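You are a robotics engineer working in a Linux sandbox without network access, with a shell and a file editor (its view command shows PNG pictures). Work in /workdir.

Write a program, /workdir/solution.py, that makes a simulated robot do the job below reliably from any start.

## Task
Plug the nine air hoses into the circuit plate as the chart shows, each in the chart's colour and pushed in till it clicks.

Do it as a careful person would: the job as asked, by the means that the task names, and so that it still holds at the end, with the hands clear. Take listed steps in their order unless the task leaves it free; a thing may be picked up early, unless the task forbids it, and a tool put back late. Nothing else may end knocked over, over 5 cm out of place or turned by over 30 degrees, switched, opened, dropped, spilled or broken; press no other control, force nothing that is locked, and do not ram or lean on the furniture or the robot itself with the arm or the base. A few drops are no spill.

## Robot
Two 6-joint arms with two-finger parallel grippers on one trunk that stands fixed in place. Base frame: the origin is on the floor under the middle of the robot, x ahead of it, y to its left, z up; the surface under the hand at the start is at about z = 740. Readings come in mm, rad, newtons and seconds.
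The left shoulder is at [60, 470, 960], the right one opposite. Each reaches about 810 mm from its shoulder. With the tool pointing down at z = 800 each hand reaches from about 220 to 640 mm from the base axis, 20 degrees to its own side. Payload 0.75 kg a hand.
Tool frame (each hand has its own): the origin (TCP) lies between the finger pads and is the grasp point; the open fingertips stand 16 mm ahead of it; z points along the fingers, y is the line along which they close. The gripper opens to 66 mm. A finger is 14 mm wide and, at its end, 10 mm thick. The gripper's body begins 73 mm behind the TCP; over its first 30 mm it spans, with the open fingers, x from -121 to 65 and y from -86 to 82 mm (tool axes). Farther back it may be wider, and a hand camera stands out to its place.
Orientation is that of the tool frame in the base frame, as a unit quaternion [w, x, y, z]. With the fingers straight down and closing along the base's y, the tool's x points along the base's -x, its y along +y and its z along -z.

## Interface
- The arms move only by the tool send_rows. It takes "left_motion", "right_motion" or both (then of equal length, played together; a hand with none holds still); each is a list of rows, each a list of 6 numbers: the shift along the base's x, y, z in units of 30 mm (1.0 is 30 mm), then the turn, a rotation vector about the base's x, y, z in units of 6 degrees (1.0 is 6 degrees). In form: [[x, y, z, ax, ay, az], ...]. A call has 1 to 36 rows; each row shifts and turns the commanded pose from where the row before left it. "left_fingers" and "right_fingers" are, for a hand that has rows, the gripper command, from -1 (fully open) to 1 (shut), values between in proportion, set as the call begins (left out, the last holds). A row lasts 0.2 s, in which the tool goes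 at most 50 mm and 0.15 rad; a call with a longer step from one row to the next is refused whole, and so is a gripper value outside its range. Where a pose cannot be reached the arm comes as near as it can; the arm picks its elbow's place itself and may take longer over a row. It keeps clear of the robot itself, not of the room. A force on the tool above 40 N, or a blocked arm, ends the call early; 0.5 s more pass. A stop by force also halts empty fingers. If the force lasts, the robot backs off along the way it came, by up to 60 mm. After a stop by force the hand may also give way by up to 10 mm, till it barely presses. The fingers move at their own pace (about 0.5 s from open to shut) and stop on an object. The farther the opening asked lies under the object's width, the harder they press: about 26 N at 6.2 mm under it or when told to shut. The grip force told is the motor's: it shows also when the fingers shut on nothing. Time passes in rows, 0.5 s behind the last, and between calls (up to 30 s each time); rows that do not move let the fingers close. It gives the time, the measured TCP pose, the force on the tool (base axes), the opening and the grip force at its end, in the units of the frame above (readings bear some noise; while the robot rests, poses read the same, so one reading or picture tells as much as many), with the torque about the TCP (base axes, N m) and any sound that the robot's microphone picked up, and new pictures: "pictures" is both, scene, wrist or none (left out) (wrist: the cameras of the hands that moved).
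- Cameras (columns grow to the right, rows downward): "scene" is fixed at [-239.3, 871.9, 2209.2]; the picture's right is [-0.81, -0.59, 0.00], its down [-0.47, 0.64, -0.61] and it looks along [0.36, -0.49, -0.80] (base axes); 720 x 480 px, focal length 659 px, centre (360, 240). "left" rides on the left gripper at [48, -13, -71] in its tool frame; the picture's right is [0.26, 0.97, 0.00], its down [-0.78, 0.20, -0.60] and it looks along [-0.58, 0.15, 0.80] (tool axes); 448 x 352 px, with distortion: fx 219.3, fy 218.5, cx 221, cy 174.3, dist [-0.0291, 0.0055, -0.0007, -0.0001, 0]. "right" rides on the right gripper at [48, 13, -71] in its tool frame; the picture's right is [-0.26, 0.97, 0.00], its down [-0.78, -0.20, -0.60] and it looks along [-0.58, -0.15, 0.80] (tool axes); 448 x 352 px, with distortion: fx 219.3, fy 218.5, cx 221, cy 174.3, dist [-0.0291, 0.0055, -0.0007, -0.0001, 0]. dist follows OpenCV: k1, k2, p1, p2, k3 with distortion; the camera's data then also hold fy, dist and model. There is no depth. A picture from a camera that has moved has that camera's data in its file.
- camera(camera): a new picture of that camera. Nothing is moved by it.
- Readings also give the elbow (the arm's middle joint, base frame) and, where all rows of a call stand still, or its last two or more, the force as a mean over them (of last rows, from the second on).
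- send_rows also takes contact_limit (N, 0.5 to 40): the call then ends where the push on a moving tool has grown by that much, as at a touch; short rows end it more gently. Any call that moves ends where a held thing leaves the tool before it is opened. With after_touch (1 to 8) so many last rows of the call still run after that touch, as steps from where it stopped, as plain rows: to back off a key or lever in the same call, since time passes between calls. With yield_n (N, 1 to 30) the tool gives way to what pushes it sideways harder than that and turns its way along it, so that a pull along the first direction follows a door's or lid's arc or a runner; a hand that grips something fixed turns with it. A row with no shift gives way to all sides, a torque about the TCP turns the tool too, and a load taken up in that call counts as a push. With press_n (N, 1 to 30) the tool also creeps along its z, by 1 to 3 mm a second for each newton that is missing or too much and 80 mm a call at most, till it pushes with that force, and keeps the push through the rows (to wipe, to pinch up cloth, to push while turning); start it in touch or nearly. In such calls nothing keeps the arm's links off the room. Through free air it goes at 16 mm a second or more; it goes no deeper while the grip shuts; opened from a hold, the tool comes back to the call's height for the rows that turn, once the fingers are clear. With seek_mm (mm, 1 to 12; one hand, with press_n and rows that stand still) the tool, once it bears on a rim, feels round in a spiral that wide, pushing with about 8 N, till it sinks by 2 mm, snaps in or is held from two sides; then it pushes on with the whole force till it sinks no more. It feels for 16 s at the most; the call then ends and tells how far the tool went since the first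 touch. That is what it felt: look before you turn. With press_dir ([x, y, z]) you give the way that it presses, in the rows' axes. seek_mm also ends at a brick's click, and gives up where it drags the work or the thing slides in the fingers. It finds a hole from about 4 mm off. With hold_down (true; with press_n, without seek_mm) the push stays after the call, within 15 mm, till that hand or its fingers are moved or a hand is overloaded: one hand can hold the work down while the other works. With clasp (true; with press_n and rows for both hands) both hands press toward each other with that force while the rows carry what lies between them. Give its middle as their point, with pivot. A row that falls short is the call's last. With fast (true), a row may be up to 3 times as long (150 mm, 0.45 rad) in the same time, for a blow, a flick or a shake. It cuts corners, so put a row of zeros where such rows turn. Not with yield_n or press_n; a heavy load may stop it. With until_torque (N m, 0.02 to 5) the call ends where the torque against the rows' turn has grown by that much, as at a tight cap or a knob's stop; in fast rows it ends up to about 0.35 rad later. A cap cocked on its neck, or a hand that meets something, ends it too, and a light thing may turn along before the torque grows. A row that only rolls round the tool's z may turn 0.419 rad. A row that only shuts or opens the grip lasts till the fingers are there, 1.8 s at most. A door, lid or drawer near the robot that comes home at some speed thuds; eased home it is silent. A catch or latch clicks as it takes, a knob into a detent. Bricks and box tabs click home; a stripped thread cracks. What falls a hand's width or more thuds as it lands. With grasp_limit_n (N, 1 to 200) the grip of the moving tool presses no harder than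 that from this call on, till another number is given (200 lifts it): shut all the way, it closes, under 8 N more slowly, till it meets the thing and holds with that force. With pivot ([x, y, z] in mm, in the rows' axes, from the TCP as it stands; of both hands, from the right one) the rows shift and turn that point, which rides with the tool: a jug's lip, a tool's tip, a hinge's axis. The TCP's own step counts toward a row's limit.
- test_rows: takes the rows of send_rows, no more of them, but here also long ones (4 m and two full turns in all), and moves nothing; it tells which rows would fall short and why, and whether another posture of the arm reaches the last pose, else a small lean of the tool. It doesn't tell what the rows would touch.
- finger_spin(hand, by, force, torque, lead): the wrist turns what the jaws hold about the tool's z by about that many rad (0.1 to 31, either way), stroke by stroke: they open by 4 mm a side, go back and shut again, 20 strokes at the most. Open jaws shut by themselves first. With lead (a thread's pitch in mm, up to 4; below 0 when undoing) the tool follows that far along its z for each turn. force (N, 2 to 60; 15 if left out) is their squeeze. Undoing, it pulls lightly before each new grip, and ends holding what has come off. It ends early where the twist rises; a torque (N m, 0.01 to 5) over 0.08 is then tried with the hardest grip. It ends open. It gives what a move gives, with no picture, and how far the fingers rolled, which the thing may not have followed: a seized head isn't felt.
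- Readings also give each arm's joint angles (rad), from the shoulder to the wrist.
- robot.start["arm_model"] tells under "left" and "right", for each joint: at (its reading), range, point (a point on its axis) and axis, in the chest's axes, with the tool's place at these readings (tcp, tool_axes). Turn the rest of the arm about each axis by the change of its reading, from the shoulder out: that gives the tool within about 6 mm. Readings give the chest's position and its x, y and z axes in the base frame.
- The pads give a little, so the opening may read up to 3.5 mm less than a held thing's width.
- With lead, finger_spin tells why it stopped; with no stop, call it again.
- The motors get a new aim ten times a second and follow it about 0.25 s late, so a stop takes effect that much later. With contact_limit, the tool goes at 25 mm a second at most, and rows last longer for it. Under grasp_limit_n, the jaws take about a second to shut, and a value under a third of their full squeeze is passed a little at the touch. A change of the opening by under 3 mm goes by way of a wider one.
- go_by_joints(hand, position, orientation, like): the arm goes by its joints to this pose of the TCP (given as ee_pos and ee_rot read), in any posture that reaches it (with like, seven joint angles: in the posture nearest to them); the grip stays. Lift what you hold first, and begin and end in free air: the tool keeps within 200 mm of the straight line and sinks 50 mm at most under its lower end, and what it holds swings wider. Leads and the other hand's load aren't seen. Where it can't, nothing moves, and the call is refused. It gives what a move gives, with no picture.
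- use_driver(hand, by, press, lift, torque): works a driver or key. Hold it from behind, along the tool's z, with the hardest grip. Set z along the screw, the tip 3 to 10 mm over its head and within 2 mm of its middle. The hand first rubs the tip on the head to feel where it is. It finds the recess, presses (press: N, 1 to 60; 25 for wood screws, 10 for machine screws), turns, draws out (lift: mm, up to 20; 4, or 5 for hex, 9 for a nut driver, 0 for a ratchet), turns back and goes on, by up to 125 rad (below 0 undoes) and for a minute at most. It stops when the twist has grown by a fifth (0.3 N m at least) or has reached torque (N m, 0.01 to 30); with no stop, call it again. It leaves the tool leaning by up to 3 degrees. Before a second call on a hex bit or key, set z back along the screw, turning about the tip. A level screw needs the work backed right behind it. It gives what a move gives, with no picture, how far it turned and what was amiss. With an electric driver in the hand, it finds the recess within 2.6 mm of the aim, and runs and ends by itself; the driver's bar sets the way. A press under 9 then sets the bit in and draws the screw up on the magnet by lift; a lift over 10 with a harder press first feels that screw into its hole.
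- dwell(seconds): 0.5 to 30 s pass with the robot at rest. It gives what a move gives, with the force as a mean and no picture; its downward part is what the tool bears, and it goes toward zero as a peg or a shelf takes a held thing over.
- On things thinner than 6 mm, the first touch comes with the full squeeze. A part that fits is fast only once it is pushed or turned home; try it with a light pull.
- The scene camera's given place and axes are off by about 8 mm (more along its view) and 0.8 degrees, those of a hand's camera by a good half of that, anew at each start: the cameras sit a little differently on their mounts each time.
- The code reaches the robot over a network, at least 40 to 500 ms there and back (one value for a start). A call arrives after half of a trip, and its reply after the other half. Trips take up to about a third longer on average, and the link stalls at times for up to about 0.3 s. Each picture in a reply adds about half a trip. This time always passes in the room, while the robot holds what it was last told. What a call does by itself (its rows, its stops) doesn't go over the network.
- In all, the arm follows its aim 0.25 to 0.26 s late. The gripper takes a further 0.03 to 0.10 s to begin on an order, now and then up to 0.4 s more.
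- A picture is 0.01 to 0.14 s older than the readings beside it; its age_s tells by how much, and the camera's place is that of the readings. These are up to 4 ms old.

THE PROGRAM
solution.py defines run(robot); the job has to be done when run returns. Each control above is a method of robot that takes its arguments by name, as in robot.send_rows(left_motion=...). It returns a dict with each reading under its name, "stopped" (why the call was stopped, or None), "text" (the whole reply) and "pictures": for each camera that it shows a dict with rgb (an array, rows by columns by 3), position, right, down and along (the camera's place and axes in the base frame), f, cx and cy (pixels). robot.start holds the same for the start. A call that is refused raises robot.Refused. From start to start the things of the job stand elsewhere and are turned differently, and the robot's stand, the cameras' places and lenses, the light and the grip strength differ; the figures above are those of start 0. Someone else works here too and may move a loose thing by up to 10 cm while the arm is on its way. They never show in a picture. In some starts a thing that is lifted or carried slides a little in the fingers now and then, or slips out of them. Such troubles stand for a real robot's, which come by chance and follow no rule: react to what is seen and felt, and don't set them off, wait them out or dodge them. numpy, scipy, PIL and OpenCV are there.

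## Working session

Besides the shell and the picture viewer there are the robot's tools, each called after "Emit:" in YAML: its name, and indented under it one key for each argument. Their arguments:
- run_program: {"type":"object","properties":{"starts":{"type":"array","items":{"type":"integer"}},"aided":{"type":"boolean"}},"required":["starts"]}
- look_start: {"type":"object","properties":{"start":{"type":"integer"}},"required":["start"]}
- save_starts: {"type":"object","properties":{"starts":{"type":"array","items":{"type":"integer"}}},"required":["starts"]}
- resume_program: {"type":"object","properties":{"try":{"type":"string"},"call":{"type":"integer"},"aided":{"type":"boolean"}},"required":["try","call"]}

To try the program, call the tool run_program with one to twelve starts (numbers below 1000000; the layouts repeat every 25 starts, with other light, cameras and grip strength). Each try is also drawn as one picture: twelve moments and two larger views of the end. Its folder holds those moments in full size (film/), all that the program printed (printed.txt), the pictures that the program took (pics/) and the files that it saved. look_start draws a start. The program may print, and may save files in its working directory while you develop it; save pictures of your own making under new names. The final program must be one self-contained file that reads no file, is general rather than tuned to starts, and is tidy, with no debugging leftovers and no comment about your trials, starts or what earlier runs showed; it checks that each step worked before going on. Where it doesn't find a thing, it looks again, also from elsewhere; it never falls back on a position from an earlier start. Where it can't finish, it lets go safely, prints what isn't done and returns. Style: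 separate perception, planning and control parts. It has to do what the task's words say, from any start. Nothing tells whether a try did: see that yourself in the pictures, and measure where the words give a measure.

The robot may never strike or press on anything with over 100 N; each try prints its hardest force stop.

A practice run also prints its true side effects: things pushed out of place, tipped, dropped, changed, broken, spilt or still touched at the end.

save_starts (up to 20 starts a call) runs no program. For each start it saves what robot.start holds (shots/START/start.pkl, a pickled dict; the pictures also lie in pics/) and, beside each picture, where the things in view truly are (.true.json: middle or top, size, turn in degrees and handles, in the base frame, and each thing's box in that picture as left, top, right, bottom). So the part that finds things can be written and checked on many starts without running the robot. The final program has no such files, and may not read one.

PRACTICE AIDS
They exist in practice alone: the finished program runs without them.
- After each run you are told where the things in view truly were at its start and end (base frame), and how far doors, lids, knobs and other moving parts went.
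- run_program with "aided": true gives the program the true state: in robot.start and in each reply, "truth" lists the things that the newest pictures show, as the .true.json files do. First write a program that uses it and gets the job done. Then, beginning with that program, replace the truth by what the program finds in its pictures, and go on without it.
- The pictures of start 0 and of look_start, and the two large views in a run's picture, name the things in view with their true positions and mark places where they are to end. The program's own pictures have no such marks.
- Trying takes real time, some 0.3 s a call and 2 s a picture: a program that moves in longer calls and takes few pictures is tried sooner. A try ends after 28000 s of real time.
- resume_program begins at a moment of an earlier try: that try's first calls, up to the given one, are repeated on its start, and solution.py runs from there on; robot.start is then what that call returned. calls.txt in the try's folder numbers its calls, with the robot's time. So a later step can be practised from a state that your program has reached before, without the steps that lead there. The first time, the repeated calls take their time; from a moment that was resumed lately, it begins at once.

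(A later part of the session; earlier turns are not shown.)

View /workdir/v/end_039_162.png

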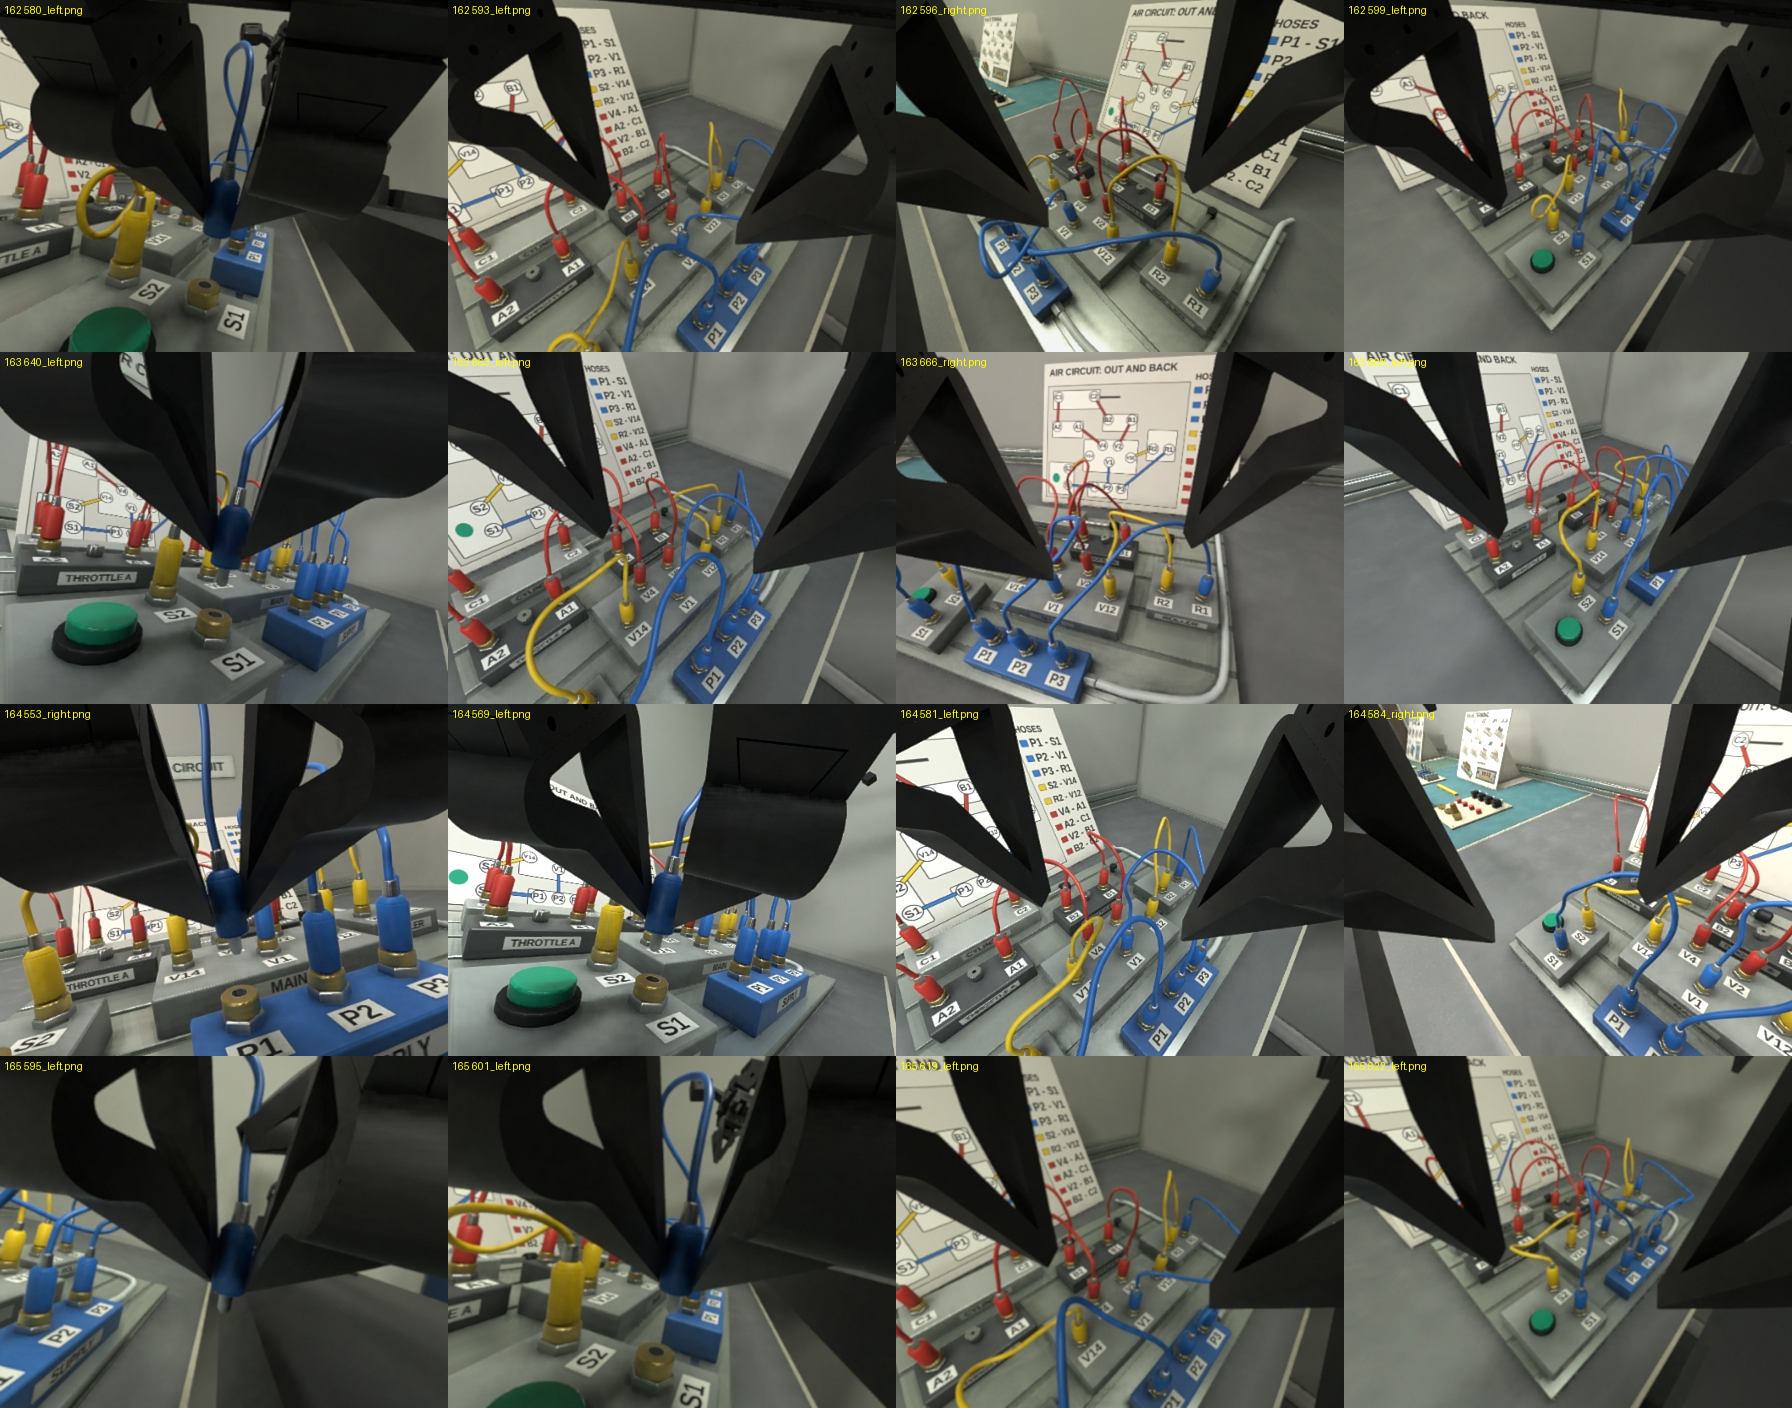

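View /workdir/v/end_039_166.png

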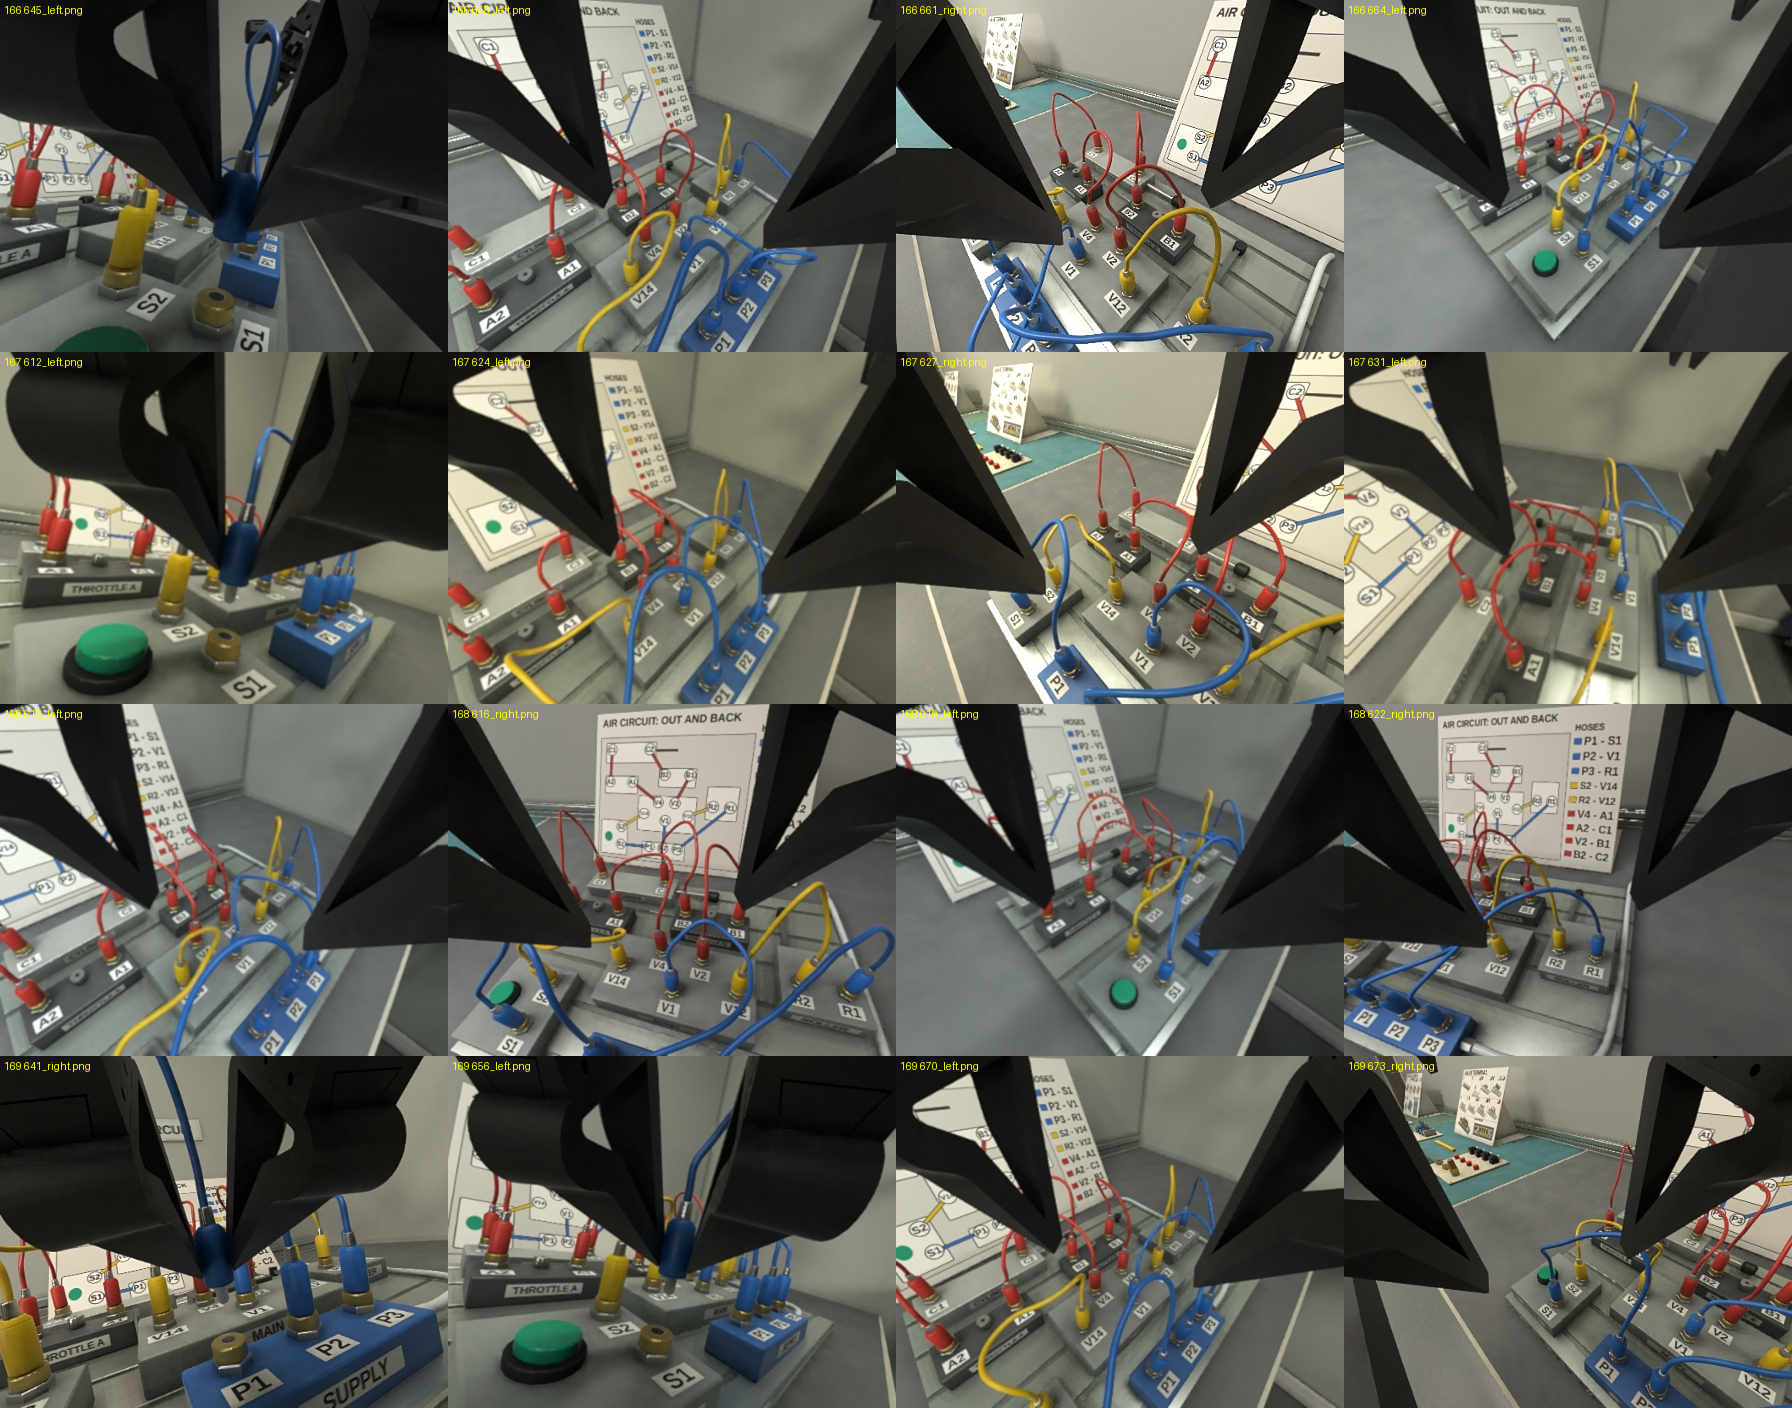

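View /workdir/v/end_039_170.png

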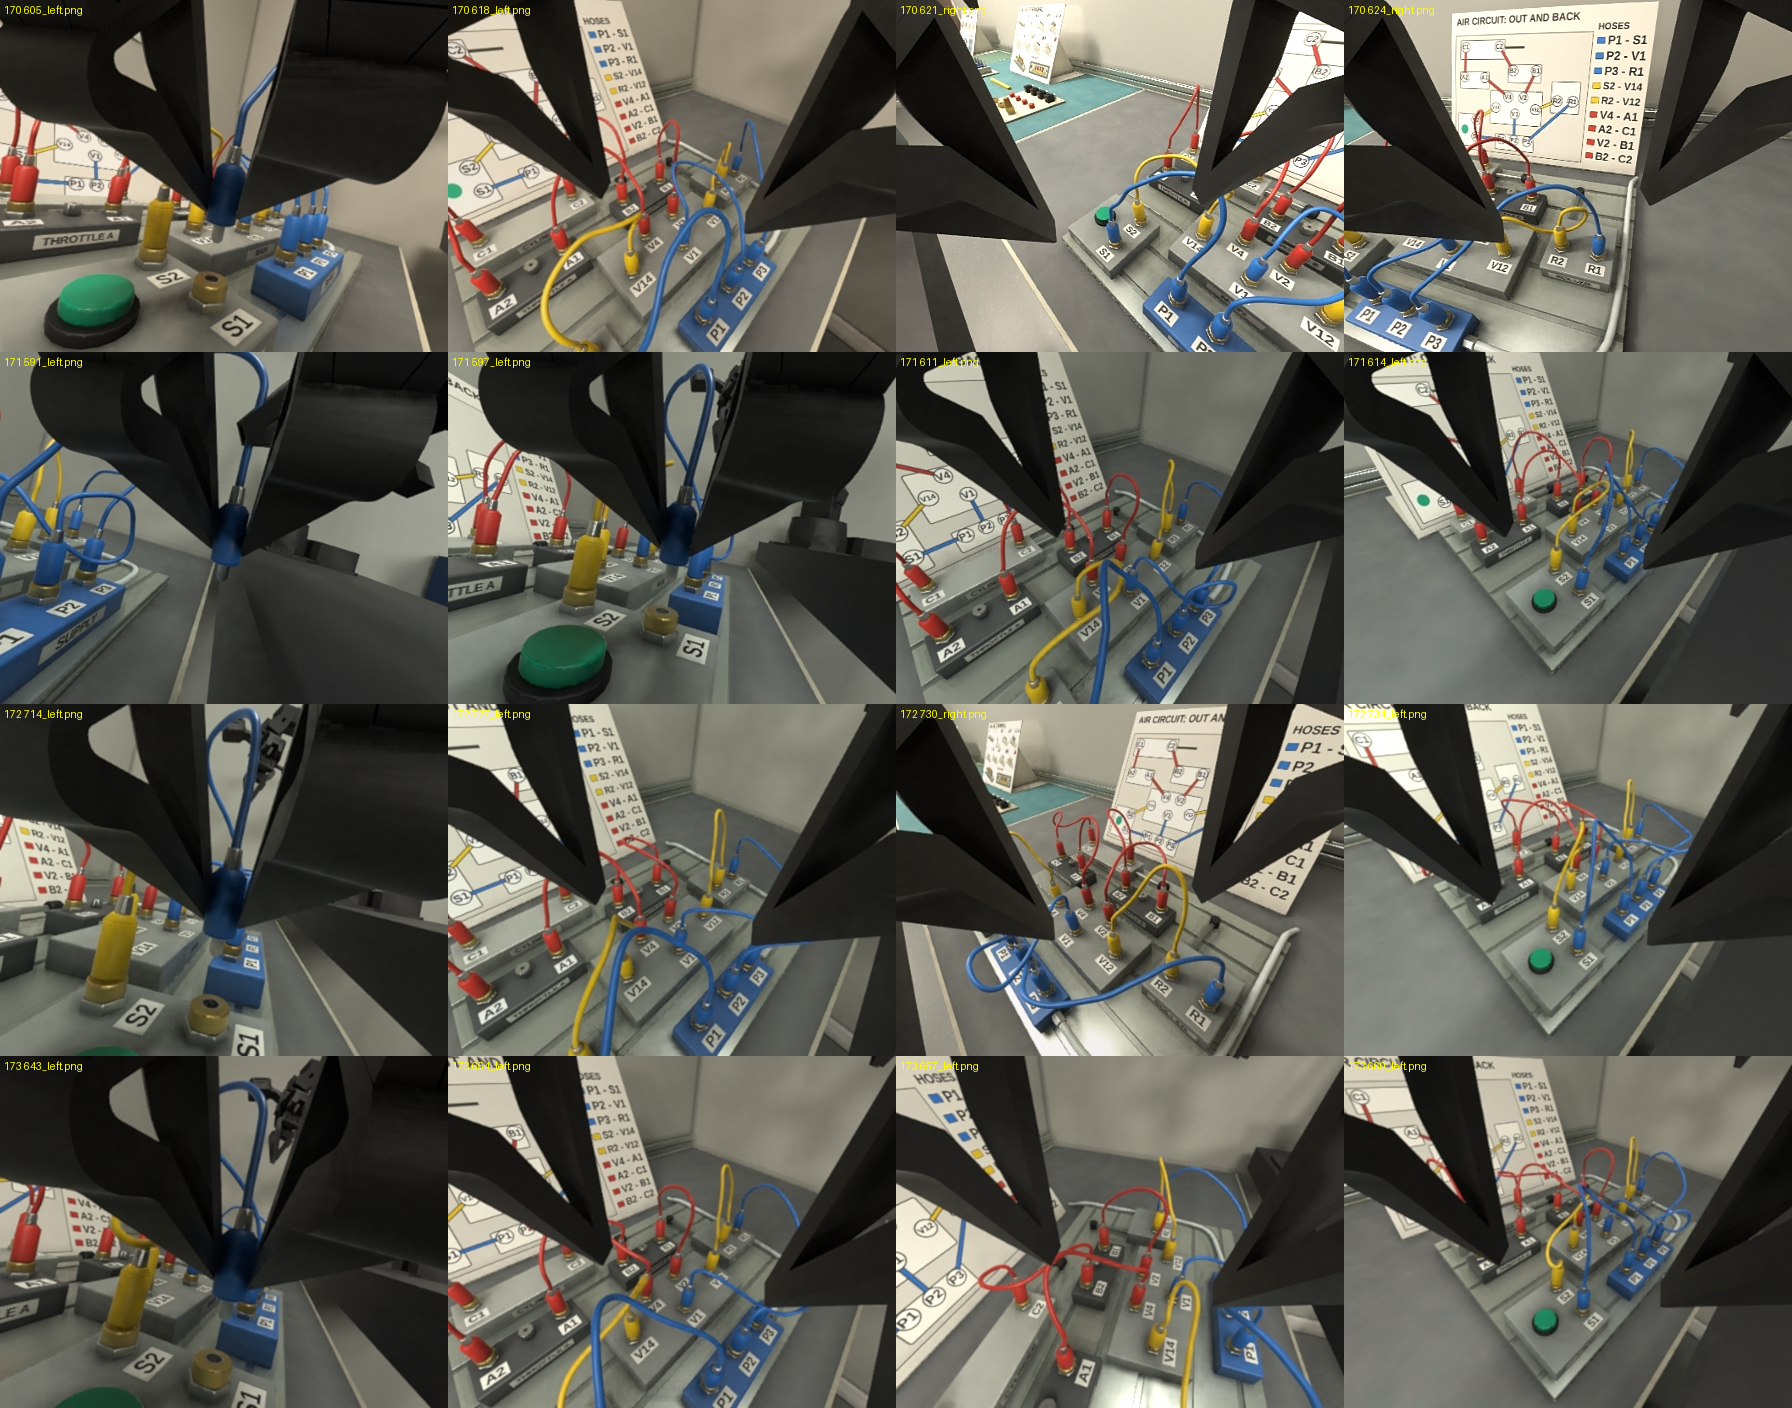

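```bash
cd /workdir; cat dev/v3.py; cat dev/lib.py; ls runs/039_start169/pics/*.png | wc -l; cat runs/039_start169/pics/$(ls runs/039_start169/pics | grep json | sed -n 20p); cat dev/rec.py | head -80
```

```text
import sys,glob,cv2,numpy as np,json,os
run,a,b=sys.argv[1],int(sys.argv[2]),int(sys.argv[3]); ims=[]
for f in sorted(glob.glob(f'/workdir/runs/{run}/pics/*.png'),key=lambda f:int(os.path.basename(f).split('_')[0])):
    n=int(os.path.basename(f).split('_')[0])
    if a<=n<=b:
        im=cv2.resize(cv2.imread(f),(336,264)); d=json.load(open(f[:-3]+'json')) if os.path.exists(f[:-3]+'json') else {}
        cv2.putText(im,os.path.basename(f)[:-4]+' '+str(np.round(d.get('position',[0])).astype(int)),(3,14),0,.45,(0,255,255)); ims.append(im)
cv2.imwrite('/workdir/v/m.png',np.vstack([np.hstack((ims+[0*ims[0]]*6)[i:i+5]) for i in range(0,len(ims),5)])); print(len(ims))
import glob,pickle,sys,time,os
for _f in sorted(glob.glob('/workdir/src/[a-z]_*.py')): exec(compile(open(_f).read(),_f,'exec'))
np.set_printoptions(precision=2, suppress=True, linewidth=200)
def pics_of(path):
    L=pickle.load(open(path,'rb')); V=[]
    for i,o in enumerate(L):
        for h in HANDS:
            if h in o.get('pictures',{}) and h+'_ee_pos' in o:
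                p=Picture(h,o['pictures'][h],joint_angles(o,h)); p.i=i; p.o=o; V.append(p)
    return V
sys.path.insert(0,"/workdir/dev"); from mont import mont
def drawplug(im,p,plug,col=(0,255,0),S=1):
    pts,_=outline(p,plug); f=lambda P: np.round(((np.clip(p.project(P),-2000,2000)+.5)*S-.5)*8).astype(np.int32)
    cv2.polylines(im,[f(pts)],True,col,1,cv2.LINE_AA,3); cv2.polylines(im,[f(plug.point(np.array([BARREL_HALF,BARREL_HALF+PIN_LENGTH])))],False,col,1,cv2.LINE_AA,3)
def big(p,S=1): return cv2.resize(p.rgb[...,::-1].copy(),None,fx=S,fy=S,interpolation=cv2.INTER_CUBIC)
def crop(p,plugs,P=None,half=50,S=4):
    im=big(p,S)
    for pl,c in zip(plugs,[(0,255,0),(255,0,255),(255,255,0),(255,255,255)]*9): drawplug(im,p,pl,c,S)
    uv=(p.project(plugs[0].centre if P is None else P)+.5)*S
    return cv2.getRectSubPix(im,(2*half*S,)*2,(float(round(uv[0]))+.5,float(round(uv[1]))+.5))
exec(open('/workdir/dev/rec.py').read().replace('Rig.look=_look2','').replace('Rig.send=_send2',''))
def load(run):
    if os.path.exists(f'/workdir/runs/{run}/pics.pkl'): return {n:(p,T) for n,p,T in unplain(pickle.load(open(f'/workdir/runs/{run}/pics.pkl','rb')))}
    f=open(f'/workdir/runs/{run}/pics.seq','rb'); out={}
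    try:
        while True:
            n,p,T=unplain(pickle.load(f)); out[n]=(p,T)
    except EOFError: return out
def moves(run): return unplain(pickle.load(open(f'/workdir/runs/{run}/moves.pkl','rb')))
def P(pl): return f'{pl.centre.round(1)} ax{pl.axis.round(2)*1} q{pl.quality:.2f} ang {np.degrees(np.arctan2(pl.axis[0],pl.axis[2])):.1f}'
129
{"position": [410.5, 36.2, 1002.1], "right": [0.9312, 0.282, -0.2306], "down": [0.2534, -0.0466, 0.9662], "along": [0.2616, -0.9583, -0.1149], "f": 219.3, "cx": 221.0, "cy": 174.3, "fy": 218.5, "dist": [-0.0291, 0.0055, -0.0007, -0.0001, 0], "model": "radial", "age_s": 0.053}
# ---------------- development only ----------------
import pickle, traceback, time, copy
np.set_printoptions(precision=2, suppress=True, linewidth=200)
D=np.radians
class Rec:
    def __init__(s,robot): s.r=robot; s.start=robot.start; s.Refused=robot.Refused; s.n=0; s.f=open('log.txt','w'); s.pics=open('pics.seq','wb'); s.moves=[]; s.t0=time.time(); s.last=dict(robot.start)
    def __getattr__(s,name):
        def call(**k):
            o=getattr(s.r,name)(**k); s.n+=1; s.last.update(o)
            ex={a:b for a,b in o.items() if a not in('stopped','text','t','pictures','truth','chest position','chest axes','stops so far') and not a.startswith(('left_','right_')) and 'joints allow' not in a}
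            if name=='camera': s.f.write(f'{s.n} camera {k}\n')
            else:
                hs=[h for h in HANDS if h+'_motion' in k or k.get('hand')==h]
                s.f.write(f"{s.n} {name} t={o.get('t')} "+' '.join(f"{h} n={len(k.get(h+'_motion',[]))} p={o[h+'_ee_pos']} F={o[h+'_ft_force']} w={o[h+'_width']}" for h in hs)+f" {({a:b for a,b in k.items() if not a.endswith('motion') and a!='pictures'}) or ''} {(o.get('stopped') or '')[:110]} {({a:b for a,b in ex.items() if not a.startswith('stopped')}) or ''}\n")
            s.f.flush(); return o
        return call
def note(*a):
    REC.f.write('   # '+' '.join(str(x.round(2) if isinstance(x,np.ndarray) else round(x,2) if isinstance(x,float) else x) for x in a)+'\n'); REC.f.flush()
_look=Rig.look
def _look2(self,hand):
    p=_look(self,hand); pickle.dump(plain((REC.n,p,{h:self.pose(h) for h in HANDS})),REC.pics); REC.pics.flush(); return p
Rig.look=_look2
_send=Rig.send
def _send2(self,commands,*a,**k):
    o=_send(self,commands,*a,**k)
    for h in commands: REC.moves.append((REC.n,h,commands[h][-1],{x:y for x,y in o.items() if x.startswith(h) or x=='stopped'},k))
    return o
Rig.send=_send2
def plain(o):
    if isinstance(o,Picture): return {'__cls':'Picture',**{k:plain(v) for k,v in o.__dict__.items() if k not in('colours','brightness','brass','_purity')},'_purity':{}}
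    if type(o).__name__ in globals() and hasattr(o,'__dict__') and not isinstance(o,(Rec,np.ndarray)): return {'__cls':type(o).__name__,**{k:plain(v) for k,v in o.__dict__.items() if k not in('robot','rig')}}
    if isinstance(o,dict): return {k:plain(v) for k,v in o.items()}
    if isinstance(o,(list,tuple)): return type(o)(plain(v) for v in o)
    return o
def unplain(o):
    if isinstance(o,dict):
        d={k:unplain(v) for k,v in o.items() if k!='__cls'}
        if '__cls' not in o: return d
        x=object.__new__(globals()[o['__cls']]); x.__dict__.update(d); return x
    if isinstance(o,(list,tuple)): return type(o)(unplain(v) for v in o)
    return o
def checkpoint(rig,name,**extra):
    note('CHECKPOINT',name,REC.n); pickle.dump(plain(dict(rig=rig,**extra)),open(f'cp_{name}.pkl','wb'))
def restore(path):
    d=unplain(pickle.load(open('/workdir/runs/'+path,'rb'))); d['rig'].robot=REC; return d
def harness(fn,robot):
    global REC
    REC=Rec(robot)
    try: fn(REC)
    except Exception: note(traceback.format_exc()); __import__("builtins").print(traceback.format_exc()[-600:])
    finally:
        pickle.dump(plain(REC.moves),open('moves.pkl','wb')); note('real',time.time()-REC.t0)
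```

```bash
cd /workdir; cat src/a_geometry.py | sed -n 1,237p
```

```text
"""Plug nine air hoses into the pneumatic circuit plate.

Each hose is lifted by one plug and passed from hand to hand until both hands
hold a plug pin down. The plugs are then guided into their ports by the hand
cameras and pushed till they click. Lengths are in mm, angles in rad unless a
name says degrees, and places are in the robot's base frame.
"""
import itertools
from collections import Counter
from contextlib import contextmanager
from functools import cached_property, lru_cache

import cv2
import numpy as np
from scipy import ndimage

# =============================================================================
# The job and its parts
# =============================================================================

# The chart: colour and the two ports of every hose, in an order that leaves the hands room.
CHART = [
    ('red', 'A2', 'C1'), ('red', 'B2', 'C2'), ('red', 'V2', 'B1'), ('red', 'V4', 'A1'),
    ('yellow', 'R2', 'V12'), ('blue', 'P3', 'R1'), ('blue', 'P2', 'V1'), ('yellow', 'S2', 'V14'), ('blue', 'P1', 'S1'),
]
# The mouths of the ports in the plate's own frame.
PORTS = {
    'V1': (0, 0), 'V14': (14, 64), 'V12': (14, -64), 'V4': (42, 24), 'V2': (42, -24),
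    'P1': (-68, 42), 'P2': (-68, 0), 'P3': (-68, -42), 'S1': (-68, 133), 'S2': (-23, 133),
    'A2': (89, 175), 'A1': (89, 105), 'C1': (165, 173), 'C2': (165, 59),
    'B2': (107, 11), 'B1': (107, -59), 'R2': (38, -127), 'R1': (38, -171),
}
PORT_NAMES = list(PORTS)
PORT_COLOURS = {name: colour for colour, *ports in CHART for name in ports}
PORT_LAYOUT = np.array([PORTS[name] + (0,) for name in PORT_NAMES], float)
# Boxes in the plate's frame (x from and to, y from and to, top): one over the whole plate, and one for each part.
PLATE_OUTLINE = np.array([(-100, 185, -205, 205, 2)])
PLATE_PARTS = np.array([
    (-108, 212, -208, 208, -42), (-75, 245, -206, -188, -29), (-28, 57, -85, 85, -12), (-95, -54, -64, 64, -12),
    (-96, -6, 112, 199, -12), (61, 103, 88, 192, -12), (79, 121, -76, 28, -12), (135, 181, 41, 191, -12),
    (9, 83, -191, -108, -12), (-68, -32, 158, 194, 2), (79, 99, 130, 150, 2), (97, 117, -34, -14, 2),
    (148, 168, -30, 41, -12), (83, 145, -135, -100, -12),
    *((x - 8, x + 8, y - 8, y + 8, 0) for x, y in PORTS.values())])
TABLE_Z = 740.0
PORT_HEIGHT = 52.5          # of a port's mouth over the table
HOSE_LENGTH = {'red': 200.0, 'yellow': 200.0, 'blue': 250.0}
BARREL_RADIUS = 6.75
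BARREL_HALF = 13.5          # half the length of a plug's coloured barrel
PIN_LENGTH = 9.0
FERRULE_LENGTH = 8.5

# =============================================================================
# Geometry and kinematics
# =============================================================================

HANDS = ('left', 'right')
OTHER = {'left': 'right', 'right': 'left'}
SIDE = {'left': 1.0, 'right': -1.0}
UP = np.array([0.0, 0.0, 1.0])
SHOULDER = {hand: np.array([60.0, 470.0 * SIDE[hand], 960.0]) for hand in HANDS}
PLATFORM_EDGE = np.array([180.0, 0.0, 830.0])      # the front upper edge of the platform that carries the arms
UPPER_ARM = np.array([59.55, 0.0, 300.0])
FOREARM = 300.0
WRIST_TO_TCP = 199.8
JOINT_LOW = np.array([-3.054, -1.815, 0.035, -3.054, -1.833, -3.054])
JOINT_HIGH = np.array([3.054, 1.222, 3.107, 3.054, 2.199, 3.054])
JOINT_STIFFNESS = 1000 * np.array([200.0, 250.0, 230.0, 120.0, 180.0, 15.0])    # N mm per rad
FINGERS_DOWN = np.diag([-1.0, 1.0, -1.0])
FINGERTIP = 16.0            # ahead of the TCP
FINGER_HALF = 7.0           # half a fingertip's width
CAMERA_SEAT = np.array([48.0, 0.0, -71.0])      # in the tool's frame, to within its offset to one side


def norm(v):
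    return float(np.linalg.norm(v))


def unit(v):
    return np.asarray(v, float) / max(norm(v), 1e-9)


def angle_between(a, b):
    return float(np.arccos(np.clip(unit(a) @ unit(b), -1, 1)))


def heading(v):
    return float(np.arctan2(v[1], v[0]))


def perpendiculars(axis):
    first = unit(np.cross(axis, np.eye(3)[np.argmin(np.abs(axis))]))
    return first, np.cross(axis, first)


def rotation(vector):
    return cv2.Rodrigues(np.array(vector, float))[0]


def rotation_vector(R):
    sine = np.array([R[2, 1] - R[1, 2], R[0, 2] - R[2, 0], R[1, 0] - R[0, 1]]) / 2
    angle = np.arctan2(norm(sine), (np.trace(R) - 1) / 2)
    return unit(sine) * angle if angle < 3.0 else cv2.Rodrigues(R)[0].ravel()


def about_y(angle):
    c, s = np.cos(angle), np.sin(angle)
    return np.array([[c, 0, s], [0, 1.0, 0], [-s, 0, c]])


def about_z(angle):
    c, s = np.cos(angle), np.sin(angle)
    return np.array([[c, -s, 0], [s, c, 0], [0, 0, 1.0]])


def from_quaternion(q):
    q = unit(q)
    return rotation(unit(q[1:]) * 2 * np.arctan2(norm(q[1:]), q[0]))


def to_quaternion(R):
    v = rotation_vector(R)
    return [float(c) for c in np.r_[np.cos(norm(v) / 2), np.sin(norm(v) / 2) * unit(v)]]


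def leaning(azimuth, tilt):
    """Fingers pointing towards `azimuth`, `tilt` off straight down, the camera low."""
    return about_z(azimuth) @ about_y(-tilt) @ FINGERS_DOWN


class Pose:
    """A rigid frame: origin p and axes R."""

    def __init__(self, p, R):
        self.p = np.array(p, float)
        self.R = np.array(R, float)

    def __matmul__(self, other):
        return Pose(self.p + self.R @ other.p, self.R @ other.R)

    def inverse(self):
        return Pose(-self.R.T @ self.p, self.R.T)

    def to_world(self, points):
        return np.asarray(points, float) @ self.R.T + self.p

    def to_local(self, points):
        return (np.asarray(points, float) - self.p) @ self.R

    def shifted(self, shift):
        return Pose(self.p + shift, self.R)

    def moved(self, step):
        """Shifted by step[:3] and turned about its origin by step[3:]."""
        return Pose(self.p + step[:3], rotation(step[3:]) @ self.R)

    def step_to(self, other):
        return np.r_[other.p - self.p, rotation_vector(other.R @ self.R.T)]


def arm_frames(hand, q):
    """The elbow's place, the wrist's place and the tool's pose at joint angles q."""
    sign = -SIDE[hand]
    upper = about_z(sign * q[0]) @ about_y(q[1])
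    elbow = SHOULDER[hand] + upper @ UPPER_ARM
    fore = upper @ about_y(q[2])
    wrist = elbow + fore[:, 2] * FOREARM
    R = fore @ about_z(sign * q[3]) @ about_y(q[4]) @ about_z(sign * q[5])
    return elbow, wrist, Pose(wrist + R[:, 2] * WRIST_TO_TCP, R)


def forward(hand, q):
    return arm_frames(hand, q)[2]


def postures(hand, pose, margin=0.04):
    """All joint angles (elbow up) that put the tool at `pose`."""
    sign = -SIDE[hand]
    wrist = pose.p - pose.R[:, 2] * WRIST_TO_TCP - SHOULDER[hand]
    upper, offset = norm(UPPER_ARM), np.arctan2(UPPER_ARM[0], UPPER_ARM[2])
    cosine = (wrist @ wrist - upper ** 2 - FOREARM ** 2) / (2 * upper * FOREARM)
    if abs(cosine) > 1:
        return []
    bend = np.arccos(cosine)
    waist = heading(wrist)
    shoulder = (np.arctan2(norm(wrist[:2]), wrist[2]) - offset
                - np.arctan2(FOREARM * np.sin(bend), upper + FOREARM * cosine))
    M = (about_z(waist) @ about_y(shoulder + bend + offset)).T @ pose.R
    found = []
    for flip in (1, -1):
        q = np.array([sign * waist, shoulder, bend + offset,
                      sign * np.arctan2(flip * M[1, 2], flip * M[0, 2]),
                      flip * np.arccos(np.clip(M[2, 2], -1, 1)),
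                      sign * np.arctan2(flip * M[2, 1], -flip * M[2, 0])])
        if np.all(q > JOINT_LOW + margin) and np.all(q < JOINT_HIGH - margin):
            found.append(q)
    return found


def nearest_posture(hand, pose, like, margin=0.04):
    return min(postures(hand, pose, margin), key=lambda q: norm(q - like), default=None)


def derivative(function, x, steps):
    """Numerical Jacobian of a vector function."""
    value = function(x)
    return np.array([(function(x + step * e) - value) / step
                     for e, step in zip(np.eye(len(x)), np.broadcast_to(steps, len(x)))]).T


def robust_fit(errors, spread, rounds=5, prior=None):
    """The step x, expected near 0 within `spread`, that makes most of errors(x) and all of prior(x) small."""
    spread = np.array(spread, float)
    x = np.zeros(len(spread))
    for _ in range(rounds):
        error, J = errors(x), derivative(errors, x, spread * 1e-4)
        weighted = J.T / (1 + (error / 2) ** 2)
        matrix, vector = weighted @ J + np.diag(spread ** -2), weighted @ error + x / spread ** 2
        if prior:
            J = derivative(prior, x, spread * 1e-4)
            matrix, vector = matrix + J.T @ J, vector + J.T @ prior(x)
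        x -= np.linalg.solve(matrix, vector)
    return x


def arm_jacobian(hand, q):
    here = forward(hand, q)
    return derivative(lambda x: here.step_to(forward(hand, x)), q, 1e-5)


def deflection(hand, q, force):
    """How far the soft joints have to be commanded beyond q for the tool to exert a force."""
    return force @ arm_jacobian(hand, q)[:3] / JOINT_STIFFNESS


def joint_angles(reply, hand):
    return np.array(reply[hand + '_joint angles'], float)[[0, 1, 3, 4, 5, 6]]
```

```bash
cd /workdir; cat src/b_ports.py
```

```text
# =============================================================================
# Perception: pictures, ports and self-calibration
# =============================================================================

TINTS = {'red': (2, 0.60), 'yellow': (47, 0.72), 'blue': (216, 0.55)}     # hue and saturation
_TURN = np.linspace(0, 2 * np.pi, 24, endpoint=False)
CIRCLE = np.c_[np.cos(_TURN), np.sin(_TURN), np.zeros_like(_TURN)]


class Picture:
    """A hand camera's picture. `pose` is the best estimate of where it was taken."""

    def __init__(self, hand, data, joints):
        self.hand = hand
        self.joints = joints
        self.rgb = np.asarray(data['rgb'])
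        self.size = np.array(self.rgb.shape[1::-1])
        self.focal = np.array([data['f'], data.get('fy', data['f'])], float)
        self.centre = np.array([data['cx'], data['cy']], float)
        self.distortion = np.array(data.get('dist', np.zeros(5)), float)
        axes = np.array([data['right'], data['down'], data['along']], float).T
        self.reported = Pose(data['position'], rotation(rotation_vector(axes)))
        self.pose = self.reported
        self._purity = {}

    def project(self, points, pose=None):
        local = (pose or self.pose).to_local(points)
        x, y = np.moveaxis(local[..., :2] / np.maximum(local[..., 2:], 1e-3), -1, 0)
        k1, k2, p1, p2, _ = self.distortion
        r2 = np.minimum(x * x + y * y, 4.0)
        radial = 1 + k1 * r2 + k2 * r2 * r2
        bent = np.stack([x * radial + 2 * p1 * x * y + p2 * (r2 + 2 * x * x),
                         y * radial + 2 * p2 * x * y + p1 * (r2 + 2 * y * y)], -1)
        return bent * self.focal + self.centre

    def rays(self, pixels):
        """Directions through pixels, scaled to unit depth."""
        plain = (np.array(pixels, float).reshape(-1, 1, 2) - self.centre) / self.focal
        plain = cv2.undistortPoints(plain, np.eye(3), self.distortion).reshape(-1, 2)
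        return np.c_[plain, np.ones(len(plain))] @ self.pose.R.T

    def on_level(self, pixels, z):
        rays = self.rays(pixels)
        return self.pose.p + rays * ((z - self.pose.p[2]) / np.minimum(rays[:, 2:], -1e-3))

    def depth(self, points):
        return self.pose.to_local(points)[..., 2]

    def shows(self, points, border=4):
        pixels = self.project(points)
        inside = np.all((pixels > border) & (pixels < self.size - 1 - border), axis=-1)
        return inside & (self.depth(points) > 30)

    @cached_property
    def colours(self):
        """The picture with its colour cast removed; most of the room is grey."""
        image = self.rgb.astype(np.float32)
        lit = image[::4, ::4].reshape(-1, 3)
        lit = lit[(lit.mean(1) > 45) & (lit.max(1) < 245)]
        if len(lit) < 100:
            return image
        tint = lit / lit.mean(1, keepdims=True)
        spread = np.abs(tint - 1).max(1)
        grey = tint[spread <= max(0.2, np.percentile(spread, 10))]
        return image / np.median(grey, axis=0)

    @cached_property
    def brightness(self):
        return np.ascontiguousarray(self.colours[..., :2].mean(2))

    @cached_property
    def brass(self):
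        return np.clip(self.brightness - self.colours[..., 2], 0, None)

    def purity(self, colour):
        """Per pixel, how much it has of a hose's colour: about 1 on it and 0 off it."""
        if colour not in self._purity:
            hue, saturation = TINTS[colour]
            top, bottom = self.colours.max(2), self.colours.min(2)
            hues = cv2.cvtColor(self.colours / 255, cv2.COLOR_RGB2HSV)[..., 0]
            off = np.abs((hues - hue + 180) % 360 - 180)
            self._purity[colour] = np.clip((top - bottom - 5) / (top + 5) / saturation, 0, 1) * np.clip(
                (24 - off) / 10, 0, 1)
        return self._purity[colour]


def sample(image, pixels):
    """Interpolated values of an image at an array of pixels."""
    flat = np.asarray(pixels, np.float32).reshape(-1, 1, 2)
    values = cv2.remap(image, flat, None, cv2.INTER_LINEAR, borderMode=cv2.BORDER_REPLICATE)
    return values.reshape(np.shape(pixels)[:-1] + image.shape[2:])


def paint(shapes, centre, half):
    """Antialiased patch of convex shapes (pixel outlines with a value each)."""
    fine = 4
    patch = np.zeros(((2 * half + 1) * fine,) * 2, np.uint8)
    for outline, value in shapes:
        hull = cv2.convexHull(outline.astype(np.float32))[:, 0]
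        corners = np.round(((hull - centre + half + 0.5) * fine - 0.5) * 16).astype(np.int32)
        cv2.fillConvexPoly(patch, corners, value, cv2.LINE_8, 4)
    return cv2.resize(patch.astype(np.float32) / 255, (2 * half + 1,) * 2, interpolation=cv2.INTER_AREA)


def match_template(image, template, weight, centre, radius):
    """Best weighted correlation within `radius` pixels of `centre`: pixel and score."""
    side = template.shape[0] + 2 * radius
    window = cv2.getRectSubPix(image, (side, side), (float(centre[0]), float(centre[1])))
    weight = weight / weight.sum()
    template = cv2.GaussianBlur(template, (0, 0), 0.8)
    template = template - (template * weight).sum()
    template /= np.sqrt((template * template * weight).sum()) + 1e-6

    def correlate(values, kernel):
        return cv2.matchTemplate(values, kernel.astype(np.float32), cv2.TM_CCORR)

    variance = correlate(window * window, weight) - correlate(window, weight) ** 2
    score = correlate(window, template * weight) / np.sqrt(np.maximum(variance, 0) + 9)
    row, column = np.unravel_index(score.argmax(), score.shape)
    if not (0 < row < 2 * radius and 0 < column < 2 * radius):
        return np.array(centre), 0.0
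    offset = [0.5 * (a - c) / (a - 2 * b + c - 1e-9)
              for a, b, c in (score[row, column - 1:column + 2], score[row - 1:row + 2, column])]
    return centre + np.array([column, row]) + offset - radius, float(score[row, column])


def find_port(picture, place, tolerance):
    """The pixel of the empty port expected within `tolerance` mm of `place`, or None."""
    sight = picture.pose.p - place
    if not picture.shows(place) or norm(sight) > 420 or unit(sight)[2] < 0.2:
        return None

    def ring(radius, height=0.0):
        return picture.project(place + radius * CIRCLE + height * UP)

    centre = picture.project(place)
    body = np.vstack([ring(8), ring(8, -6.5)])
    half = int(np.abs(body - centre).max() * 1.3 + 3)
    if half > 70:
        return None
    radius = int(tolerance * picture.focal[0] / picture.depth(place) + 2)
    collar, collar_score = match_template(
        picture.brass, paint([(body, 200), (ring(8), 255), (ring(3.9, 0.3), 0)], centre, half),
        paint([(np.vstack([ring(10.5, 1.5), ring(10.5, -8)]), 255)], centre, half), centre, radius)
    if collar_score < 0.72:
        return None
    hole, hole_score = match_template(
        picture.brightness, paint([(ring(8), 255), (ring(3.2, 0.3), 0)], centre, half),
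        paint([(ring(6), 255)], centre, half), collar, 3)
    return hole if hole_score > 0.6 and norm(hole - collar) < 1.8 else None


def guess_plate_poses(picture, port_z):
    """Likely poses of the plate, best first, from the brass spots in one picture."""
    mask = (picture.brass > np.maximum(14, 0.2 * picture.brightness)).astype(np.uint8)
    mask = cv2.morphologyEx(mask, cv2.MORPH_CLOSE, np.ones((3, 3), np.uint8))
    _, _, stats, centres = cv2.connectedComponentsWithStats(mask)
    if len(centres) < 5:
        return []
    spots = picture.on_level(centres[1:], port_z - 2)
    depth = picture.depth(spots)
    area = stats[1:, cv2.CC_STAT_AREA] * (depth / picture.focal[0]) ** 2
    keep = (area > 70) & (area < 600) & (depth < 450)
    spots, pixels = spots[keep], centres[1:][keep]
    guesses = {}
    for spot, port, yaw in itertools.product(spots, PORT_LAYOUT, np.radians(np.arange(-16, 17, 4))):
        plate = Pose(spot - about_z(yaw) @ port, about_z(yaw))
        gaps = np.linalg.norm(plate.to_world(PORT_LAYOUT)[:, None] - spots, axis=2)
        close = np.flatnonzero(gaps.min(1) < 14)
        if len(close) >= 5:
            guesses[tuple(close), tuple(gaps.argmin(1)[close])] = plate
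    poses = []
    for ports, matches in sorted(guesses, key=lambda pairs: -len(pairs[0]))[:8]:
        plate, layout = guesses[ports, matches], PORT_LAYOUT[list(ports)] - 2 * UP
        step = robust_fit(lambda x: (picture.project(plate.moved(x).to_world(layout))
                                     - pixels[list(matches)]).ravel() / 2, [25] * 3 + [0.1] * 3)
        poses.append(plate.moved(step))
    return poses


def find_ports(picture, plate, tolerance, skip=()):
    """Pixels of the empty ports, by their index in the layout."""
    pixels = {index: find_port(picture, place, tolerance)
              for index, place in enumerate(plate.to_world(PORT_LAYOUT)) if PORT_NAMES[index] not in skip}
    return {index: pixel for index, pixel in pixels.items() if pixel is not None}


class Calibration:
    """Estimates the plate's pose, the joints' zero errors and the cameras' seats from the ports."""

    ARM = {'left': 4, 'right': 16}      # where an arm's 6 joint and 6 seat values begin
    ARM_SPREAD = [0.012, 0.012, 0.012, 0.04, 0.03, 0.04, 3.0, 3.0, 5.0, 0.007, 0.007, 0.007]
    SPREAD = np.array([300.0, 300.0, 1.0, 0.2] + ARM_SPREAD * 2)
    MEAN = np.r_[400.0, -80.0, TABLE_Z + PORT_HEIGHT, np.zeros(25)]
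    VIEW_NOISE = np.array([0.5] * 3 + [0.002] * 3)
    PIXEL_NOISE = 0.35

    def __init__(self):
        self.values = self.MEAN.copy()
        self.sightings = []
        self.terms = []

    def plate(self, values=None):
        values = self.values if values is None else values
        return Pose(values[:3], about_z(values[3]))

    def port(self, name):
        return self.plate().to_world(PORT_LAYOUT[PORT_NAMES.index(name)])

    def joint_errors(self, hand):
        return self.values[self.ARM[hand]:][:6]

    def correction(self, hand, joints, values=None):
        """The rigid motion from where the readings put the hand to where it is."""
        errors = (self.values if values is None else values)[self.ARM[hand]:][:6]
        return forward(hand, joints + errors) @ forward(hand, joints).inverse()

    def camera_pose(self, picture, values=None):
        values = self.values if values is None else values
        seat = values[self.ARM[picture.hand] + 6:][:6]
        return (self.correction(picture.hand, picture.joints, values) @ picture.reported
                @ Pose(seat[:3], rotation(seat[3:])))

    def search(self, picture):
        """Learn from a picture without knowing where the plate is. True if it was found."""
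        picture.pose = self.camera_pose(picture)
        options = [find_ports(picture, plate, 5) for plate in guess_plate_poses(picture, self.values[2])]
        found = max(options, key=len, default={})
        if len(found) < 6:
            return False
        self.sightings.append((picture, found))
        self.refit()
        return True

    def learn(self, picture, tolerance=5, skip=()):
        """Learn from the ports that a picture shows near their expected places."""
        picture.pose = self.camera_pose(picture)
        found = find_ports(picture, self.plate(), tolerance, skip)
        if len(found) >= 2:
            self.sightings.append((picture, found))
            self.terms.append(self._linearise(picture, found))
            self._solve()
            picture.pose = self.camera_pose(picture)
        return found

    def port_as_seen(self, picture, name, skip=()):
        """A port's place in the frame of one picture, going by the empty ports in it."""
        found = find_ports(picture, self.plate(), 3, skip)
        if not found:
            return self.port(name)
        places, seen = self.plate().to_world(PORT_LAYOUT[list(found)]), np.array(list(found.values()))
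        step = robust_fit(lambda x: (picture.project(places, picture.pose.moved(x)) - seen).ravel() / self.PIXEL_NOISE,
                          self.VIEW_NOISE * 1.5, 3)
        return picture.pose.to_world(picture.pose.moved(step).to_local(self.port(name)))

    def refit(self):
        for _ in range(4):
            self.terms = [self._linearise(*sighting) for sighting in self.sightings]
            self._solve()

    def _linearise(self, picture, found):
        layout, seen = PORT_LAYOUT[list(found)], np.array(list(found.values())).ravel()

        def pixels(x):
            camera = self.camera_pose(picture, x[:-6]).moved(x[-6:])
            return picture.project(self.plate(x).to_world(layout), camera).ravel()

        x = np.r_[self.values, np.zeros(6)]
        slopes = derivative(pixels, x, 1e-5)
        J, view = slopes[:, :-6], slopes[:, -6:] * self.VIEW_NOISE
        error = seen - pixels(x)
        loose = view * 100
        stray = error - loose @ np.linalg.solve(loose.T @ loose + np.eye(6), loose.T @ error)
        noise = self.PIXEL_NOISE ** 2 + np.maximum(np.abs(stray) - 0.5, 0) ** 2 * 4
        weight = np.linalg.inv(view @ view.T + np.diag(noise))
        return J.T @ weight @ J, J.T @ weight @ (error + J @ self.values)

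    def _solve(self):
        matrix = np.diag(self.SPREAD ** -2) + sum(term[0] for term in self.terms)
        vector = self.MEAN * self.SPREAD ** -2 + sum(term[1] for term in self.terms)
        self.values = np.linalg.solve(matrix, vector)
```

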